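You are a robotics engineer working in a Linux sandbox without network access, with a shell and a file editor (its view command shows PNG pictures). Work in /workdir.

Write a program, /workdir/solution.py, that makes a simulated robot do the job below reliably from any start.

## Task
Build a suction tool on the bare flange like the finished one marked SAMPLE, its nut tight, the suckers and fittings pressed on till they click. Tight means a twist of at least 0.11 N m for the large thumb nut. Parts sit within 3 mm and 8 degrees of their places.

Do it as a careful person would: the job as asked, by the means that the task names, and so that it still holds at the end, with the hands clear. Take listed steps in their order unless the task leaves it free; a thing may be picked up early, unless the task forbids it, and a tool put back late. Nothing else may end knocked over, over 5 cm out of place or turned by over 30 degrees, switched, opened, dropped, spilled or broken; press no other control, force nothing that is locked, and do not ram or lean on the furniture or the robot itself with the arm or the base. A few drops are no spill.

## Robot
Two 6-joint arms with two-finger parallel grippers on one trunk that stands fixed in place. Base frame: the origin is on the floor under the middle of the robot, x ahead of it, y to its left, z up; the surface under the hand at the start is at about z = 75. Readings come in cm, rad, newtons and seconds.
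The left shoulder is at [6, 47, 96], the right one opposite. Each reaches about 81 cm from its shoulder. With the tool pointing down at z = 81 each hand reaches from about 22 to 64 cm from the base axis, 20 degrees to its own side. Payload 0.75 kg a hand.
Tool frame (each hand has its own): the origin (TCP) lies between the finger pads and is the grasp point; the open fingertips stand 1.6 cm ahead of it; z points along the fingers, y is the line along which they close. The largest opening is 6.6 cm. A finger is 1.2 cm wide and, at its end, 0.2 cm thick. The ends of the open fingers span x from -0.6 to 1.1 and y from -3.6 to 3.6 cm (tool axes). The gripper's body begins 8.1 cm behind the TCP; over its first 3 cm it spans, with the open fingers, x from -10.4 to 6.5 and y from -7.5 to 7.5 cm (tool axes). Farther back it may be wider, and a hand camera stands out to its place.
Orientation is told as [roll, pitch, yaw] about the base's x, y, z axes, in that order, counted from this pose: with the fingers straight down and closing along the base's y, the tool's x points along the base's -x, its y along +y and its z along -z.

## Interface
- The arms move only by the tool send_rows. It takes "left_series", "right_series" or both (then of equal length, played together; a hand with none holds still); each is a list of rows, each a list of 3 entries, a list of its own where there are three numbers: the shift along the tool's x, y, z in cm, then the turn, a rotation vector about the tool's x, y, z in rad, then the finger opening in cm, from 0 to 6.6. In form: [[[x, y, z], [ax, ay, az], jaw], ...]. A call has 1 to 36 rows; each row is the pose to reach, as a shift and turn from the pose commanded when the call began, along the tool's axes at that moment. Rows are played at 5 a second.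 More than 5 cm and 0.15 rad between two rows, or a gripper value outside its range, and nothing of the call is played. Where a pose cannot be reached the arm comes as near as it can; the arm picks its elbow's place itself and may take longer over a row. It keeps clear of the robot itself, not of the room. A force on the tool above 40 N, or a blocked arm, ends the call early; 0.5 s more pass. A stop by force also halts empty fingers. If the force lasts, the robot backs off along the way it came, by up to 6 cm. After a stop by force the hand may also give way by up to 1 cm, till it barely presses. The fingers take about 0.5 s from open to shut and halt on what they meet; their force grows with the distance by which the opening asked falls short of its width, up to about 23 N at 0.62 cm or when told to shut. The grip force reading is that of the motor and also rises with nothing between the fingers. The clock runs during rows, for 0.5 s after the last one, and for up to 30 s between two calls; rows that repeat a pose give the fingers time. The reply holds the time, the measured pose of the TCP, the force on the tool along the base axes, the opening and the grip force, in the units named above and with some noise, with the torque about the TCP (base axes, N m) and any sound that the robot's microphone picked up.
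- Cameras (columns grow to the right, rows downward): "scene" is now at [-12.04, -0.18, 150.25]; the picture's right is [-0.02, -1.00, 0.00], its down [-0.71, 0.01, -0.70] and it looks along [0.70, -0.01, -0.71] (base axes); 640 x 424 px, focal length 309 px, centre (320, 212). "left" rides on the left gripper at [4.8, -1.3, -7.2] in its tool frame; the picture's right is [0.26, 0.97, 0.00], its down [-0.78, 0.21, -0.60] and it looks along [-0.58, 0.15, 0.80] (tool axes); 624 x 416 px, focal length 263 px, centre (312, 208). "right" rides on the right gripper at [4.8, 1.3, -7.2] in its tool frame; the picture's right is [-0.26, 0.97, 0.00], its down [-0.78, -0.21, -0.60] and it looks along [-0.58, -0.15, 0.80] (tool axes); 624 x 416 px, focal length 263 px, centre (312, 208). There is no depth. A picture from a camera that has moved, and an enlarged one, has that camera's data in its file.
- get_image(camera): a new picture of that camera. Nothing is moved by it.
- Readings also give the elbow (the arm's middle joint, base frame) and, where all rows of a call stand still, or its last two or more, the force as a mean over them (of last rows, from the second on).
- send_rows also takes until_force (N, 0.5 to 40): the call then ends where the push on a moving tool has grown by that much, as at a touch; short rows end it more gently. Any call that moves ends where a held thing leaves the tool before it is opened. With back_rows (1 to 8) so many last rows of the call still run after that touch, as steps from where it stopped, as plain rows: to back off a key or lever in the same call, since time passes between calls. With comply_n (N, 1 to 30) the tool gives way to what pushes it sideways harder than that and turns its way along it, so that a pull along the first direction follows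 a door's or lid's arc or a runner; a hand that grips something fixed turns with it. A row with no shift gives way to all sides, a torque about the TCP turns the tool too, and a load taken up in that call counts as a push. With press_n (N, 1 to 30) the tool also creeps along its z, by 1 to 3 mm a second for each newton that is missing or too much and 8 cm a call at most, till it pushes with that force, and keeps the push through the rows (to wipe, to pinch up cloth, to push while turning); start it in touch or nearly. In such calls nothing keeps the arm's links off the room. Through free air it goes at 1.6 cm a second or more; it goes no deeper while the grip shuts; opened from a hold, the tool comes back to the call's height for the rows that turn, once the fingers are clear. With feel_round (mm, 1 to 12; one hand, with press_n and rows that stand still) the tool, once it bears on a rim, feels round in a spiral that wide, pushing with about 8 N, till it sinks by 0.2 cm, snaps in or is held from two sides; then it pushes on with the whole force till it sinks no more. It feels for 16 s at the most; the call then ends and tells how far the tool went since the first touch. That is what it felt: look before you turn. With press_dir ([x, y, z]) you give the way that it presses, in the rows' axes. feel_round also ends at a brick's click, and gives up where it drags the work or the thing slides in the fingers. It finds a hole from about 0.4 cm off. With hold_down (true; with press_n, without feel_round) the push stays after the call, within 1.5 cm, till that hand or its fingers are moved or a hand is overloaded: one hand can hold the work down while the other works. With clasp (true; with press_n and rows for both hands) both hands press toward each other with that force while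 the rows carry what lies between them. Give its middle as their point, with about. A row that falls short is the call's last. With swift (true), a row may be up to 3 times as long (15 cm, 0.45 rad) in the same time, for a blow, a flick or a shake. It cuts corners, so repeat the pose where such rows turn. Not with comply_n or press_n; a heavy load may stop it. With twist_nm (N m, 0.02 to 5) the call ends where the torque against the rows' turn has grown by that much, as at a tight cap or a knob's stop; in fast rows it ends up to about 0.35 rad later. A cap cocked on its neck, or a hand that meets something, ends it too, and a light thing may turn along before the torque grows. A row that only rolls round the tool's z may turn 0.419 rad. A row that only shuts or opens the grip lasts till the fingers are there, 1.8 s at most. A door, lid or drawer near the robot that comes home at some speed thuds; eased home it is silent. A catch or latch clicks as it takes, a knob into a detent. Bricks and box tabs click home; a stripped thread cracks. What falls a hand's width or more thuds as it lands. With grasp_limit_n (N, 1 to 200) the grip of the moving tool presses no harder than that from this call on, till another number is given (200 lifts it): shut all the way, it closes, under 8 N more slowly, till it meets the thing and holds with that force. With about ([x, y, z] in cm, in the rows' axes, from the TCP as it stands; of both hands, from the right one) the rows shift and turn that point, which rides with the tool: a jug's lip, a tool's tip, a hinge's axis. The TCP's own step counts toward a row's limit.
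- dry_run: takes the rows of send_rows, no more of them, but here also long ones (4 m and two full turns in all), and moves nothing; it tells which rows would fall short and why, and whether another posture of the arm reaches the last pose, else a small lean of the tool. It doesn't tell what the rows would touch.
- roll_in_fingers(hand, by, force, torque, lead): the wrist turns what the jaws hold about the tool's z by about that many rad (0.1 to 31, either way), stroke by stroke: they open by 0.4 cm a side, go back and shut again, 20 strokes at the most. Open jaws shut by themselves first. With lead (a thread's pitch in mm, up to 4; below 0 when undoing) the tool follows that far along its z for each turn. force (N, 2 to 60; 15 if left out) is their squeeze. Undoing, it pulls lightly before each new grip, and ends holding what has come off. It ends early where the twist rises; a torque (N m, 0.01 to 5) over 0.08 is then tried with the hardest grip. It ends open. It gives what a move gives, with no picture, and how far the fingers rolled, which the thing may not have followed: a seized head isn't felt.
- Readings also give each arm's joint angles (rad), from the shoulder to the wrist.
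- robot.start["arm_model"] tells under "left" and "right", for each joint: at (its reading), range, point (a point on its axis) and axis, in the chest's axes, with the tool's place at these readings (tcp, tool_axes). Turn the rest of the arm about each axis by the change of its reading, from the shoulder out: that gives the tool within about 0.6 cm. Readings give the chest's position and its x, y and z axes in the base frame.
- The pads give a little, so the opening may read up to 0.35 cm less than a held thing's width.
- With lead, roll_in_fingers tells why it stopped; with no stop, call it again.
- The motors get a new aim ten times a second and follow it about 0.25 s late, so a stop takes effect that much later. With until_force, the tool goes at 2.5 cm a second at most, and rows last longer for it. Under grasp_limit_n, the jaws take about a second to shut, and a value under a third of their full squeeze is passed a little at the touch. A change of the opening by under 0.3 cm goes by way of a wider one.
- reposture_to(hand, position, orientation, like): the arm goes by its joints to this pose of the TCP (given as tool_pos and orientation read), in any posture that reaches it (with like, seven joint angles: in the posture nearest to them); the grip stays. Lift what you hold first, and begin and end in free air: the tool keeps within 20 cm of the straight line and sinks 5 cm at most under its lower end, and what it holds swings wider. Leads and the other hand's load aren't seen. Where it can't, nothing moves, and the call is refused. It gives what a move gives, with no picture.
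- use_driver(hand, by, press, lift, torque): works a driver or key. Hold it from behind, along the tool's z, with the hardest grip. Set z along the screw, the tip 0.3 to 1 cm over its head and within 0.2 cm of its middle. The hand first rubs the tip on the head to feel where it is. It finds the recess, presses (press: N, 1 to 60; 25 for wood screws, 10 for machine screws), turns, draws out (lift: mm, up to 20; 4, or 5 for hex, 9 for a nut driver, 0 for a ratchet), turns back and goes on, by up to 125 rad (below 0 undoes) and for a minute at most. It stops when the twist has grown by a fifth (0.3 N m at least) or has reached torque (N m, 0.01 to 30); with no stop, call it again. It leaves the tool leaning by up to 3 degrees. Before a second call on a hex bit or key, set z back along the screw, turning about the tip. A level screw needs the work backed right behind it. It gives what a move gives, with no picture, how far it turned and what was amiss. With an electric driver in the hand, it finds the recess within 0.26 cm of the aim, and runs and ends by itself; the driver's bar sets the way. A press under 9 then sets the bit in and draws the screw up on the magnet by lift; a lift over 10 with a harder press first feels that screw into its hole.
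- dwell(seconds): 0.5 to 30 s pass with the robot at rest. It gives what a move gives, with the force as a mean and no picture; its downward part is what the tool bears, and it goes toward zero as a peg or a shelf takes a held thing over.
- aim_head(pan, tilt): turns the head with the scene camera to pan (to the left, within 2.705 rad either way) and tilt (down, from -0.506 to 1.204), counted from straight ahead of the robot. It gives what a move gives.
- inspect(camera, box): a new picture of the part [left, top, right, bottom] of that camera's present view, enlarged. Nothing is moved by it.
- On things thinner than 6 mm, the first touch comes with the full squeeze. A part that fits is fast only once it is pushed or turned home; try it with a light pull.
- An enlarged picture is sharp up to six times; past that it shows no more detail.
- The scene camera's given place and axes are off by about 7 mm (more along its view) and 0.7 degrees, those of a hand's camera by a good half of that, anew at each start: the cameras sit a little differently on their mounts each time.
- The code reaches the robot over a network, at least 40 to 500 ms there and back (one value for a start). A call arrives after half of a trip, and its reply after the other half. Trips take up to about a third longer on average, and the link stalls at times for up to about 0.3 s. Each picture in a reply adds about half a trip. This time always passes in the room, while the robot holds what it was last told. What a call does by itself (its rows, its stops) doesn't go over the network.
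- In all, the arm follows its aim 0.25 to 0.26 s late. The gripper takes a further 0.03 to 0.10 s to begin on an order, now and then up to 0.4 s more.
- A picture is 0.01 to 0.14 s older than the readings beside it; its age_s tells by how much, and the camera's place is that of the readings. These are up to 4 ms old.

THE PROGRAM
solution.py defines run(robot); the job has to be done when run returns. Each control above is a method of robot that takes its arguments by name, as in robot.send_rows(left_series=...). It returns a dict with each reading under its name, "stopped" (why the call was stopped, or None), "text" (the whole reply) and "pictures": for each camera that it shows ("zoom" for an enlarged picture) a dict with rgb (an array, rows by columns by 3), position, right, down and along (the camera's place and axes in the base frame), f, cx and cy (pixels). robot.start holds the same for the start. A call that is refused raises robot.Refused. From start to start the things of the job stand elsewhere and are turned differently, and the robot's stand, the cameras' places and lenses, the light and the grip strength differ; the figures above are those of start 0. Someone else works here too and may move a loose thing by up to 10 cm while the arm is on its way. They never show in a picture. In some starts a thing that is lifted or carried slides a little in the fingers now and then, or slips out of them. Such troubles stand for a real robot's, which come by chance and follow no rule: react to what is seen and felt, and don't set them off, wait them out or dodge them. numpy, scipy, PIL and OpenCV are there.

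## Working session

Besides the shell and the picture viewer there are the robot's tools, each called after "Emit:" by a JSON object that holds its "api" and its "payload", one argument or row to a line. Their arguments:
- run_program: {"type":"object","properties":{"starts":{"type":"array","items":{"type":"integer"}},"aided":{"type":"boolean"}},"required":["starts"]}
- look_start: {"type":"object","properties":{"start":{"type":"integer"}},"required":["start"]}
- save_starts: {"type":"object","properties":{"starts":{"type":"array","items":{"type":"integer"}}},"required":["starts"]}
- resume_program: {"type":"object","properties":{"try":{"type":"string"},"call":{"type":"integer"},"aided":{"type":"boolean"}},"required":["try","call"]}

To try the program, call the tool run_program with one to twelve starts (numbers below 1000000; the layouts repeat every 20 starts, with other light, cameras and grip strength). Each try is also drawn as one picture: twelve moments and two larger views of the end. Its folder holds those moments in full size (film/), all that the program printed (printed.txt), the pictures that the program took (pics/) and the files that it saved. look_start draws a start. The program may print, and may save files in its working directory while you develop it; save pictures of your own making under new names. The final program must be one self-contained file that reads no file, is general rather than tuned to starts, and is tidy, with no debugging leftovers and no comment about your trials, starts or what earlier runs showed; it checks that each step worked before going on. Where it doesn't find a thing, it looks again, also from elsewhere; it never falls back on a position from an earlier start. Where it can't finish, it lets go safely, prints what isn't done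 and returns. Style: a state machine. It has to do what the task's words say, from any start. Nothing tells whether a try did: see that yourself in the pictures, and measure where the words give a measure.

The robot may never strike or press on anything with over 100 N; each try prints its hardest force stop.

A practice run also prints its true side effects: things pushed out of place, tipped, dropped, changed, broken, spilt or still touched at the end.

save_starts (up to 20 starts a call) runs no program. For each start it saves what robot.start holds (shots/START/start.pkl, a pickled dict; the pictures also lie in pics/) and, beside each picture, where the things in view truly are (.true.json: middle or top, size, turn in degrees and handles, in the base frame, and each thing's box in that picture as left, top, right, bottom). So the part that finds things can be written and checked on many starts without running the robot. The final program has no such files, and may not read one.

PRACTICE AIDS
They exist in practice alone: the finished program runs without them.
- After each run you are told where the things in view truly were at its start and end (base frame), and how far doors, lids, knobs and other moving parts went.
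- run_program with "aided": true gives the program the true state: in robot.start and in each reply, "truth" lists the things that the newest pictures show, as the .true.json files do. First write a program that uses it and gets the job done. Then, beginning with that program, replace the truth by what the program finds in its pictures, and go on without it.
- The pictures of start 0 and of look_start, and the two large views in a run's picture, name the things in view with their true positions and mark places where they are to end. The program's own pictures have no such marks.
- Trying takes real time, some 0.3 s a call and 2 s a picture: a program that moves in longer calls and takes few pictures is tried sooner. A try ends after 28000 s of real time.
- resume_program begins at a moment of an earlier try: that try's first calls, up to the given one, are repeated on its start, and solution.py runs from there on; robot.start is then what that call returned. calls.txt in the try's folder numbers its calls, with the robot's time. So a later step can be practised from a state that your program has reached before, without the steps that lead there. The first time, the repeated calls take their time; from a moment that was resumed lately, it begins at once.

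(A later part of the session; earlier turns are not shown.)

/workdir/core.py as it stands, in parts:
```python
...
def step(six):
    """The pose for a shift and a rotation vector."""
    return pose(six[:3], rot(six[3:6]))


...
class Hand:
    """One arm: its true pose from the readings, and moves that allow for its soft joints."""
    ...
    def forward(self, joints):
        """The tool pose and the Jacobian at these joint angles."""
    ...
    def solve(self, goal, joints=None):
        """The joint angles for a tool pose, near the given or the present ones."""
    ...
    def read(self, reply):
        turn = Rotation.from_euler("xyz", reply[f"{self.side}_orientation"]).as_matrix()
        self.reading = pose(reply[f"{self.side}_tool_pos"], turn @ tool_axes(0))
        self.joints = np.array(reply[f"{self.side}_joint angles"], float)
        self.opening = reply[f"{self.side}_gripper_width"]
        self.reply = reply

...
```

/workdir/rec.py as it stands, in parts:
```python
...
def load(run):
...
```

View /workdir/v/lay.png

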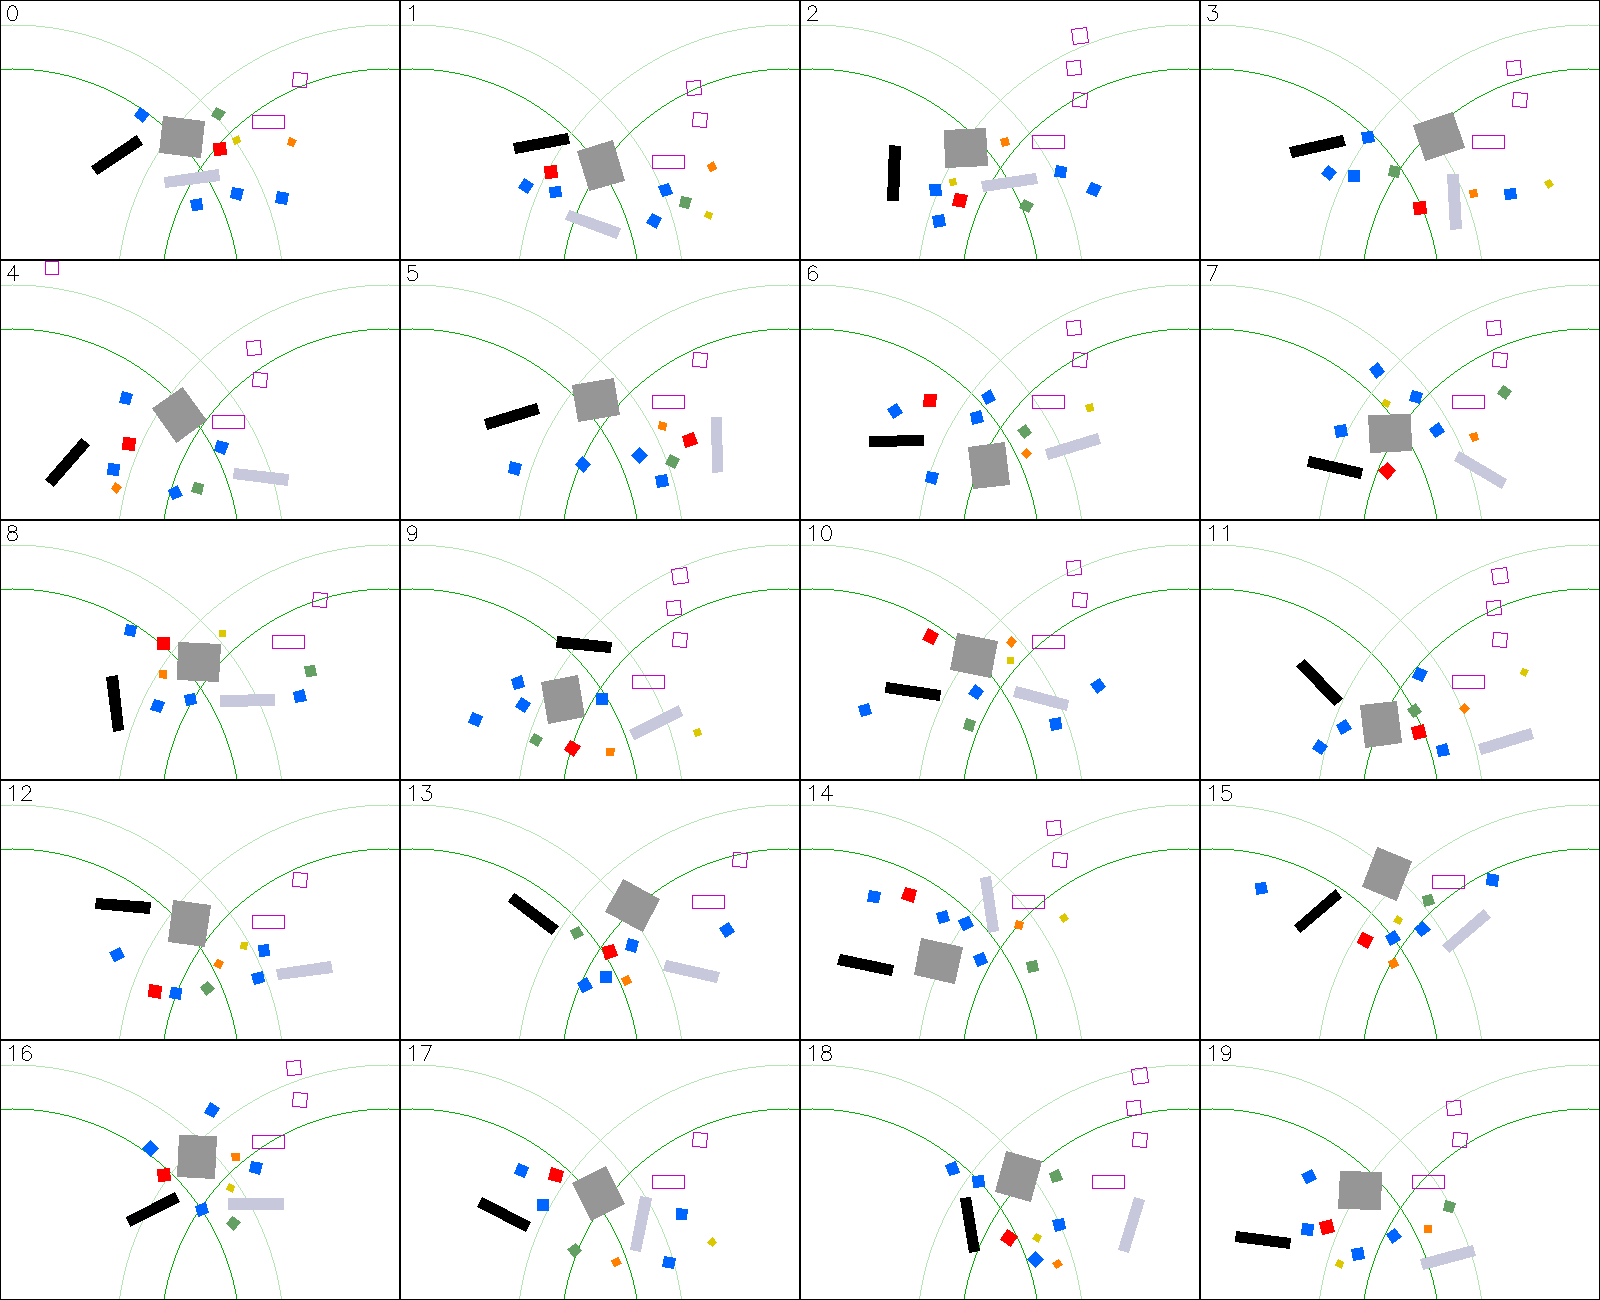

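```bash
cd /workdir && cat > t8.py <<'E'
from rec import *
from core import *
np.set_printoptions(precision=2,suppress=True,linewidth=200)
for run in('runs/008_start11','runs/008_start6'):
    L=load(run); S=L[0][2]
    class R: start=S
    for side in('left','right'):
        h=Hand(R,side); cmd=h.command; E=[];E0=[]
        for n,kw,r in L[1:]:
            if n=='roll_in_fingers': break
            if n!='send_rows' or side+'_series' not in kw: continue
            if r['stopped'] or 'out of reach' in r['text']: print(r['stopped'],[ (k,v) for k,v in r.items() if 'reach' in k]); break
            row=kw[side+'_series'][-1]; cmd=cmd@step(np.r_[row[0],row[1]]); h.read(r)
            q=h.solve(h.reading); J=h.forward(q)[1]
            w=np.r_[r[side+'_force'],100*np.array(r[side+'_wrist_torque'])]
            est=h.forward(q-h.SAG-h.GIVE*(J.T@w))[0]
            E.append(est[:3,3]-cmd[:3,3]); E0.append(h.forward(q-h.SAG)[0][:3,3]-cmd[:3,3])
        E=np.array(E);E0=np.array(E0); print(run,side,len(E),E.mean(0),E.std(0),abs(E).max(0),'|',E0.mean(0),E0.std(0))
L=load('runs/010_start6')
print({r['stopped'] for n,kw,r in L if r.get('stopped')})
print([k for k in L[3][2].keys()])
print([ (n,list(r.keys())) for n,kw,r in L if n=='get_image'][0])
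E
python3 t8.py; tail -42 runs/010_start6/dev.txt | cut -c1-230
```

```text
runs/008_start11 left 7 [-0.28 -0.03  0.2 ] [0.4  0.73 0.42] [0.78 1.17 0.69] | [-0.22  0.22  0.1 ] [0.17 0.16 0.28]
None [('right hand out of reach, approached as far as the arm can', 'row 10 (row 10: joint 2 at its end (1 is at the shoulder); short by 1.1 cm and 0.087 rad)')]
runs/008_start11 right 19 [-0.1  -0.07  0.15] [0.39 0.72 0.53] [0.75 1.79 1.55] | [-0.16 -0.19  0.12] [0.19 0.19 0.47]
runs/008_start6 left 66 [-0.06  0.08  0.04] [0.38 0.46 0.45] [0.96 1.28 1.1 ] | [-0.17  0.25 -0.02] [0.19 0.23 0.56]
None [('right hand out of reach, approached as far as the arm can', "row 3 (row 3: the arm would meet the robot's body; short by 0.4 cm and 0.0 rad)")]
runs/008_start6 right 33 [-0.18 -0.19  0.09] [0.35 0.64 0.42] [0.73 1.77 1.12] | [-0.28 -0.26  0.23] [0.22 0.29 0.58]
{'stopped in row 9 (right hand): the held thing left the tool; the commanded pose is now the measured one'}
['stopped', 'text', 'clock', 'left_tool_pos', 'left_orientation', 'left_force', 'left_wrist_torque', 'left_gripper_width', 'left_grasp_force', 'left_joint angles', 'left_elbow', 'right_tool_pos', 'right_orientation', 'right_force', 'right_wrist_torque', 'right_gripper_width', 'right_grasp_force', 'right_joint angles', 'right_elbow', "right joints allow a turn about the tool's z of", 'chest position', 'chest axes', 'head pan, tilt', 'truth', 'pictures']
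('get_image', ['stopped', 'text', 'taken', 'truth', 'pictures'])
   small t 424.1 tip [27.48  3.64 82.26] w 0.03 0.1 F [-2.1, -2.6, -0.9] (([29.1, 4.7, 81.7], 0, 81.0, 81.0), ([29.1, 4.7, 78.9], 0, -38.0)) 
      J7 -0.17 tq [0.04, -0.03, 0.06]
   small t 425.0 tip [27.47  3.64 82.26] w 0.03 0.2 F [-1.7, -3.8, 0.1] (([29.1, 4.7, 81.7], 0, 81.0, 81.0), ([29.1, 4.7, 78.9], 0, -38.0)) 
      J7 -0.15 tq [0.05, 0.02, 0.06]
   open t 426.3 tip [27.47  3.65 82.26] w 3.45 0.0 F [-0.5, -2.3, -0.3] (([29.1, 4.7, 81.7], 0, 81.0, 81.0), ([29.1, 4.7, 78.9], 0, -38.0)) 
      J7 -0.14 tq [0.01, 0.01, 0.06]
   back t 428.3 tip [28.18  4.25 82.36] w 3.45 0.2 F [-2.8, -7.1, -1.1] (([27.3, 3.9, 81.7], 0, 85.0, 81.0), ([27.3, 3.9, 78.9], 0, -37.0)) 
      J7 -2.89 tq [0.13, 0.0, -0.07]
   shut t 431.6 tip [27.72  4.5  82.39] w 0.0 13.9 F [0.4, 2.9, 0.0] (([27.3, 3.9, 81.7], 0, 85.0, 81.0), ([27.3, 3.9, 78.9], 0, -37.0)) 
      J7 -2.9 tq [-0.08, -0.01, -0.11]
   roll t 437.7 tip [27.72  4.25 82.24] w 0.0 14.0 F [-1.2, -4.2, -0.3] (([27.3, 3.9, 81.7], 0, 85.0, 81.0), ([27.3, 3.9, 78.9], 0, -37.0)) 
      J7 2.89 tq [0.05, -0.08, 0.08]
   open t 439.0 tip [28.13  4.1  82.23] w 3.39 0.1 F [0.2, -1.6, -0.2] (([26.3, 4.0, 81.7], 0, 85.0, 81.0), ([26.3, 4.0, 78.9], 0, -37.0)) 
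      J7 2.89 tq [-0.04, -0.04, 0.05]
   back t 442.7 tip [27.94  4.27 82.27] w 3.39 0.1 F [1.0, 0.4, -0.1] (([25.9, 3.8, 81.7], 0, 84.0, 81.0), ([25.9, 3.8, 78.9], 0, -37.0)) 
      J7 -2.88 tq [0.06, -0.06, -0.06]
   shut t 445.9 tip [27.92  4.25 82.19] w 0.0 19.1 F [1.8, 3.3, 0.0] (([25.9, 3.8, 81.7], 0, 84.0, 81.0), ([25.9, 3.8, 78.9], 0, -37.0)) 
      J7 -2.89 tq [-0.09, 0.07, -0.08]
   roll t 451.6 tip [27.63  4.3  82.23] w 0.0 19.6 F [-0.2, -2.5, -1.0] (([25.9, 3.8, 81.7], 0, 84.0, 81.0), ([25.9, 3.8, 78.9], 0, -37.0)) 
      J7 2.88 tq [-0.03, 0.04, 0.04]
   open t 452.9 tip [27.67  4.29 82.24] w 3.39 0.1 F [0.1, -1.3, 0.4] (([25.8, 3.8, 81.7], 0, 84.0, 81.0), ([25.8, 3.8, 78.9], 0, -37.0)) 
      J7 2.89 tq [-0.03, 0.02, 0.04]
   back t 456.6 tip [27.99  4.24 82.24] w 3.39 0.2 F [0.6, -0.2, -0.2] (([25.8, 3.8, 81.7], 0, 83.0, 81.0), ([25.8, 3.8, 78.9], 0, -37.0)) 
      J7 -2.88 tq [0.04, -0.04, -0.06]
   shut t 459.7 tip [27.85  4.22 82.22] w 0.0 16.6 F [0.1, -2.1, -1.4] (([25.8, 3.8, 81.7], 0, 83.0, 81.0), ([25.8, 3.8, 78.9], 0, -37.0)) 
      J7 -2.9 tq [0.06, 0.02, 0.08]
   roll t 463.3 tip [27.67  4.33 82.25] w 0.0 17.1 F [0.4, 0.2, 0.0] (([25.8, 3.8, 81.7], 0, 83.0, 81.0), ([25.8, 3.8, 78.9], 0, -37.0)) 
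      J7 2.89 tq [-0.02, -0.02, 0.05]
   open t 464.6 tip [27.69  4.35 82.27] w 3.39 0.0 F [1.2, 3.2, 0.5] (([25.8, 3.8, 81.7], 0, 83.0, 81.0), ([25.8, 3.8, 78.9], 0, -37.0)) 
      J7 2.9 tq [-0.06, 0.04, 0.07]
   back t 468.5 tip [27.86  4.18 82.21] w 3.39 0.0 F [0.6, 0.5, 0.7] (([25.7, 3.7, 81.7], 0, 82.0, 81.0), ([25.7, 3.7, 78.9], 0, -37.0)) 
      J7 -2.89 tq [-0.06, 0.02, -0.09]
   shut t 471.5 tip [27.79  4.22 82.22] w 0.0 19.0 F [-0.5, -1.1, 0.0] (([25.7, 3.7, 81.7], 0, 82.0, 81.0), ([25.7, 3.7, 78.9], 0, -37.0)) 
      J7 -2.9 tq [-0.08, 0.03, -0.07]
   roll t 475.6 tip [27.63  4.33 82.3 ] w 0.0 19.2 F [0.3, 2.4, -1.1] (([25.7, 3.7, 81.7], 0, 82.0, 81.0), ([25.7, 3.7, 78.9], 0, -37.0)) 
      J7 2.89 tq [-0.05, 0.0, 0.04]
   open t 476.8 tip [27.66  4.48 82.28] w 3.39 0.1 F [2.7, 6.8, 0.1] (([25.7, 3.7, 81.7], 0, 82.0, 81.0), ([25.7, 3.7, 78.9], 0, -37.0)) 
      J7 2.9 tq [-0.06, 0.05, -0.02]
   back t 480.5 tip [27.81  4.21 82.27] w 3.39 0.0 F [-3.2, -7.5, -0.8] (([25.7, 3.7, 81.7], 0, 82.0, 81.0), ([25.7, 3.7, 78.9], 0, -37.0)) 
      J7 -2.89 tq [0.07, -0.06, -0.07]
   shut t 483.6 tip [27.8   4.21 82.31] w 0.0 17.5 F [-2.9, -5.6, 0.2] (([25.7, 3.7, 81.7], 0, 82.0, 81.0), ([25.7, 3.7, 78.9], 0, -37.0)) 
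      J7 -2.9 tq [0.05, 0.03, 0.01]
```

```bash
cd /workdir && cat > t8.py <<'E'
from rec import *
from core import *
np.set_printoptions(precision=2,suppress=True,linewidth=200)
L=load('runs/008_start11'); S=L[0][2]
print(S['arm_model']['right'])
for i,(n,kw,r) in enumerate(L):
    if 'out of reach' in r['text']: print(i,r['right_tool_pos'],r['right_orientation'],r['right_joint angles'],r['right_elbow'],L[i-1][2].get('right_tool_pos'),len(kw.get('right_series',[])),[v for k,v in r.items() if 'reach' in k]); 
for run in glob.glob('runs/0*'):
    try: L=load(run)
    except Exception as e: continue
    s={str(r.get('stopped')) for n,kw,r in L if r.get('stopped')}
    if s: print(run,list(s)[:3])
E
python3 t8.py | cut -c1-900; head -60 runs/010_start6/dev.txt | cut -c1-200 | grep -v J7
```

```text
{'at': [0.90408, 0.28013, 0.0, 1.38789, 0.0, 1.49487, 0.89937], 'range': [[-3.05433, 3.05433], [-1.81514, 1.22173], [0.0, 0.0], [0.03491, 3.10669], [-3.05433, 3.05433], [-1.8326, 2.19911], [-3.05433, 3.05433]], 'point': [[6.0, -47.0, -4.8], [6.0, -47.0, 0.0], [6.0, -47.0, 0.0], [14.67, -35.98, 27.18], [26.98, -20.34, 25.24], [33.13, -12.52, 24.27], [32.99, -12.69, 13.8]], 'axis': [[0.0, 0.0, 1.0], [-0.7859, 0.6184, 0.0], [0.0, 0.0, 0.0], [-0.7859, 0.6184, 0.0], [0.6154, 0.7822, -0.0972], [-0.7859, 0.6183, -0.0001], [-0.0132, -0.0168, -0.9998]], 'slides': [False, False, False, False, False, False, False], 'tcp': [32.88, -12.85, 4.3], 'tool_axes': [[-0.9999, -0.004, 0.0124], [-0.0042, 0.9999, -0.0168], [-0.0124, -0.0168, -0.9998]]}
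45 [32.56, -2.41, 87.65] [0.309, 0.263, 2.004] [1.045, 1.192, 0.0, 0.23, -0.035, 2.122, -0.932] [21.1, -21.01, 101.6] [33.53, -16.67, 88.63] 36 ['row 10 (row 10: joint 2 at its end (1 is at the shoulder); short by 1.1 cm and 0.087 rad)']
46 [30.15, -5.59, 82.42] [0.555, 0.372, 2.136] [1.052, 1.22, 0.0, 0.435, -0.03, 2.143, -0.984] [20.9, -20.7, 100.7] [32.56, -2.41, 87.65] 36 ['row 3 (row 3: joint 2, 5 at its end (1 is at the shoulder); short by 2.1 cm and 0.122 rad)']
['stopped', 'text', 'clock', 'left_tool_pos', 'left_orientation', 'left_force', 'left_wrist_torque', 'left_gripper_width', 'left_grasp_force', 'left_joint angles', 'left_elbow', 'right_tool_pos', 'rig
   start t 327.3 tip [27.35  3.48 81.81] w 2.35 31.6 F [4.0, 7.5, -2.6] (([28.6, 2.6, 82.5], 0, 143.0, 81.8), ([28.6, 2.6, 78.9], 0, 8.0)) {'arm_model': {'left': {'at': [0.71646, 0.16982, 0.0, 1.4303,
   roll t 329.4 tip [27.54  4.19 81.86] w 2.38 8.6 F [0.3, 1.7, -5.0] (([28.9, 3.5, 82.5], 0, -21.0, 81.8), ([28.9, 3.5, 78.9], 0, -23.0)) 
   open t 330.6 tip [27.53  4.19 81.91] w 3.39 0.1 F [2.3, 5.7, -3.3] (([28.9, 3.5, 82.5], 0, -21.0, 81.8), ([28.9, 3.5, 78.9], 0, -23.0)) 
   back t 334.4 tip [27.76  4.14 82.06] w 3.39 0.1 F [-0.4, -1.6, -3.0] (([28.9, 3.5, 82.5], 0, -5.0, 81.8), ([28.9, 3.5, 78.9], 0, -23.0)) 
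   shut t 337.2 tip [27.67  4.35 82.1 ] w 2.44 7.3 F [-1.7, -2.4, 0.0] (([28.9, 3.4, 82.5], 0, -5.0, 81.8), ([28.9, 3.4, 78.9], 0, -23.0)) 
   roll t 343.2 tip [27.58  4.38 82.14] w 2.41 5.9 F [-0.1, 2.2, -0.6] (([28.9, 3.6, 82.4], 0, 38.0, 81.7), ([28.9, 3.6, 78.9], 0, -27.0)) 
   open t 344.3 tip [27.54  4.4  82.17] w 3.39 0.0 F [-0.1, -0.6, -1.9] (([28.9, 3.6, 82.4], 0, 38.0, 81.7), ([28.9, 3.6, 78.9], 0, -27.0)) 
   back t 348.1 tip [27.75  4.29 82.21] w 3.39 0.0 F [-1.5, -2.3, -2.0] (([28.9, 3.6, 82.4], 0, 38.0, 81.7), ([28.9, 3.6, 78.9], 0, -27.0)) 
   shut t 350.2 tip [27.7   4.34 82.25] w 2.38 6.7 F [-0.1, 1.5, -0.5] (([29.0, 3.5, 82.4], 0, 38.0, 81.7), ([29.0, 3.5, 78.9], 0, -27.0)) 
   roll t 356.3 tip [27.64  4.37 82.3 ] w 2.38 6.2 F [1.5, 6.2, 0.2] (([29.0, 3.5, 82.2], 0, 68.0, 81.5), ([29.0, 3.5, 78.9], 0, -30.0)) 
   open t 357.3 tip [27.61  4.45 82.29] w 3.39 0.1 F [0.4, 3.6, -0.7] (([29.0, 3.5, 82.2], 0, 68.0, 81.5), ([29.0, 3.5, 78.9], 0, -30.0)) 
   back t 361.0 tip [27.84  4.35 82.27] w 3.39 0.1 F [1.6, 4.6, -1.6] (([29.0, 3.5, 82.2], 0, 68.0, 81.5), ([29.0, 3.5, 78.9], 0, -30.0)) 
   shut t 364.0 tip [27.75  4.37 82.27] w 2.38 6.4 F [-0.2, 0.1, -0.2] (([29.0, 3.5, 82.2], 0, 68.0, 81.5), ([29.0, 3.5, 78.9], 0, -30.0)) 
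   roll t 370.5 tip [27.61  4.4  82.22] w 2.38 6.4 F [-1.0, -2.5, 0.7] (([28.9, 3.4, 82.1], 0, 99.0, 81.4), ([28.9, 3.4, 78.9], 0, -33.0)) 
   open t 371.8 tip [27.65  4.58 82.25] w 3.39 0.0 F [0.6, 1.3, -0.3] (([28.9, 3.4, 82.1], 0, 98.0, 81.4), ([28.9, 3.4, 78.9], 0, -33.0)) 
   back t 375.4 tip [27.85  4.42 82.25] w 3.39 0.0 F [0.1, -0.5, 0.6] (([28.9, 3.4, 82.1], 0, 98.0, 81.4), ([28.9, 3.4, 78.9], 0, -33.0)) 
   shut t 377.4 tip [27.68  4.32 82.21] w 2.38 6.1 F [1.1, 1.2, 1.2] (([28.9, 3.4, 82.1], 0, 98.0, 81.4), ([28.9, 3.4, 78.9], 0, -33.0)) 
   roll t 383.6 tip [27.63  4.34 82.17] w 2.38 6.2 F [-1.4, -2.7, 0.4] (([29.0, 3.4, 82.0], 0, 128.0, 81.3), ([29.0, 3.4, 78.9], 0, -35.0)) 
   open t 384.6 tip [27.66  4.46 82.16] w 3.39 0.0 F [0.0, 1.4, 0.1] (([29.0, 3.4, 82.0], 0, 128.0, 81.3), ([29.0, 3.4, 78.9], 0, -35.0)) 
   back t 388.4 tip [27.81  4.51 82.24] w 3.39 0.0 F [0.5, 0.9, -0.1] (([29.0, 3.4, 82.0], 0, 128.0, 81.3), ([29.0, 3.4, 78.9], 0, -35.0)) 
   shut t 390.5 tip [27.79  4.39 82.23] w 2.38 6.4 F [0.4, 0.7, -0.3] (([29.0, 3.4, 82.0], 0, 128.0, 81.3), ([29.0, 3.4, 78.9], 0, -35.0)) 
   roll t 397.0 tip [27.64  4.42 82.23] w 2.38 5.7 F [1.6, 1.5, 0.4] (([28.9, 3.4, 81.9], 0, 159.0, 81.2), ([28.9, 3.4, 78.9], 0, -36.0)) 
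   open t 398.3 tip [27.64  4.41 82.25] w 3.39 0.1 F [-2.3, -4.9, -0.6] (([28.9, 3.4, 81.9], 0, 159.0, 81.2), ([28.9, 3.4, 78.9], 0, -36.0)) 
   back t 401.9 tip [27.78  4.31 82.29] w 3.39 0.0 F [-3.0, -8.9, -0.1] (([28.9, 3.4, 81.9], 0, 159.0, 81.2), ([28.9, 3.4, 78.9], 0, -36.0)) 
   shut t 404.0 tip [27.75  4.31 82.34] w 2.38 6.4 F [-3.4, -9.2, 0.1] (([29.0, 3.4, 81.9], 0, 159.0, 81.2), ([29.0, 3.4, 78.9], 0, -36.0)) 
   roll t 410.5 tip [27.66  4.51 82.22] w 2.38 6.3 F [1.6, 5.0, 0.8] (([29.0, 3.4, 81.8], 0, -171.0, 81.1), ([29.0, 3.4, 78.9], 0, -36.0)) 
   open t 411.8 tip [27.66  4.52 82.22] w 3.39 0.0 F [2.0, 4.8, -0.3] (([29.0, 3.4, 81.8], 0, -171.0, 81.1), ([29.0, 3.4, 78.9], 0, -36.0)) 
   back t 415.5 tip [27.83  4.41 82.31] w 3.39 0.1 F [0.7, 1.2, 1.4] (([29.0, 3.4, 81.8], 0, -171.0, 81.1), ([29.0, 3.4, 78.9], 0, -36.0)) 
   shut t 417.6 tip [27.89  4.51 82.31] w 2.38 6.1 F [2.1, 5.6, 0.3] (([29.0, 3.4, 81.8], 0, -171.0, 81.1), ([29.0, 3.4, 78.9], 0, -36.0)) 
   roll t 421.1 tip [27.44  3.62 82.24] w 0.81 0.2 F [0.1, -0.8, 1.3] (([29.1, 4.6, 81.7], 0, 81.0, 81.0), ([29.1, 4.6, 78.9], 0, -38.0)) {'stopped': 'stopped in row 9 (right hand): the held thing lefTraceback (most recent call last):
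  File "/workdir/t8.py", line 7, in <module>
    if 'out of reach' in r['text']: print(i,r['right_tool_pos'],r['right_orientation'],r['right_joint angles'],r['right_elbow'],L[i-1][2].get('right_tool_pos'),len(kw.get('right_series',[])),[v for k,v in r.items() if 'reach' in k]);
                         ~^^^^^^^^
KeyError: 'text'
```

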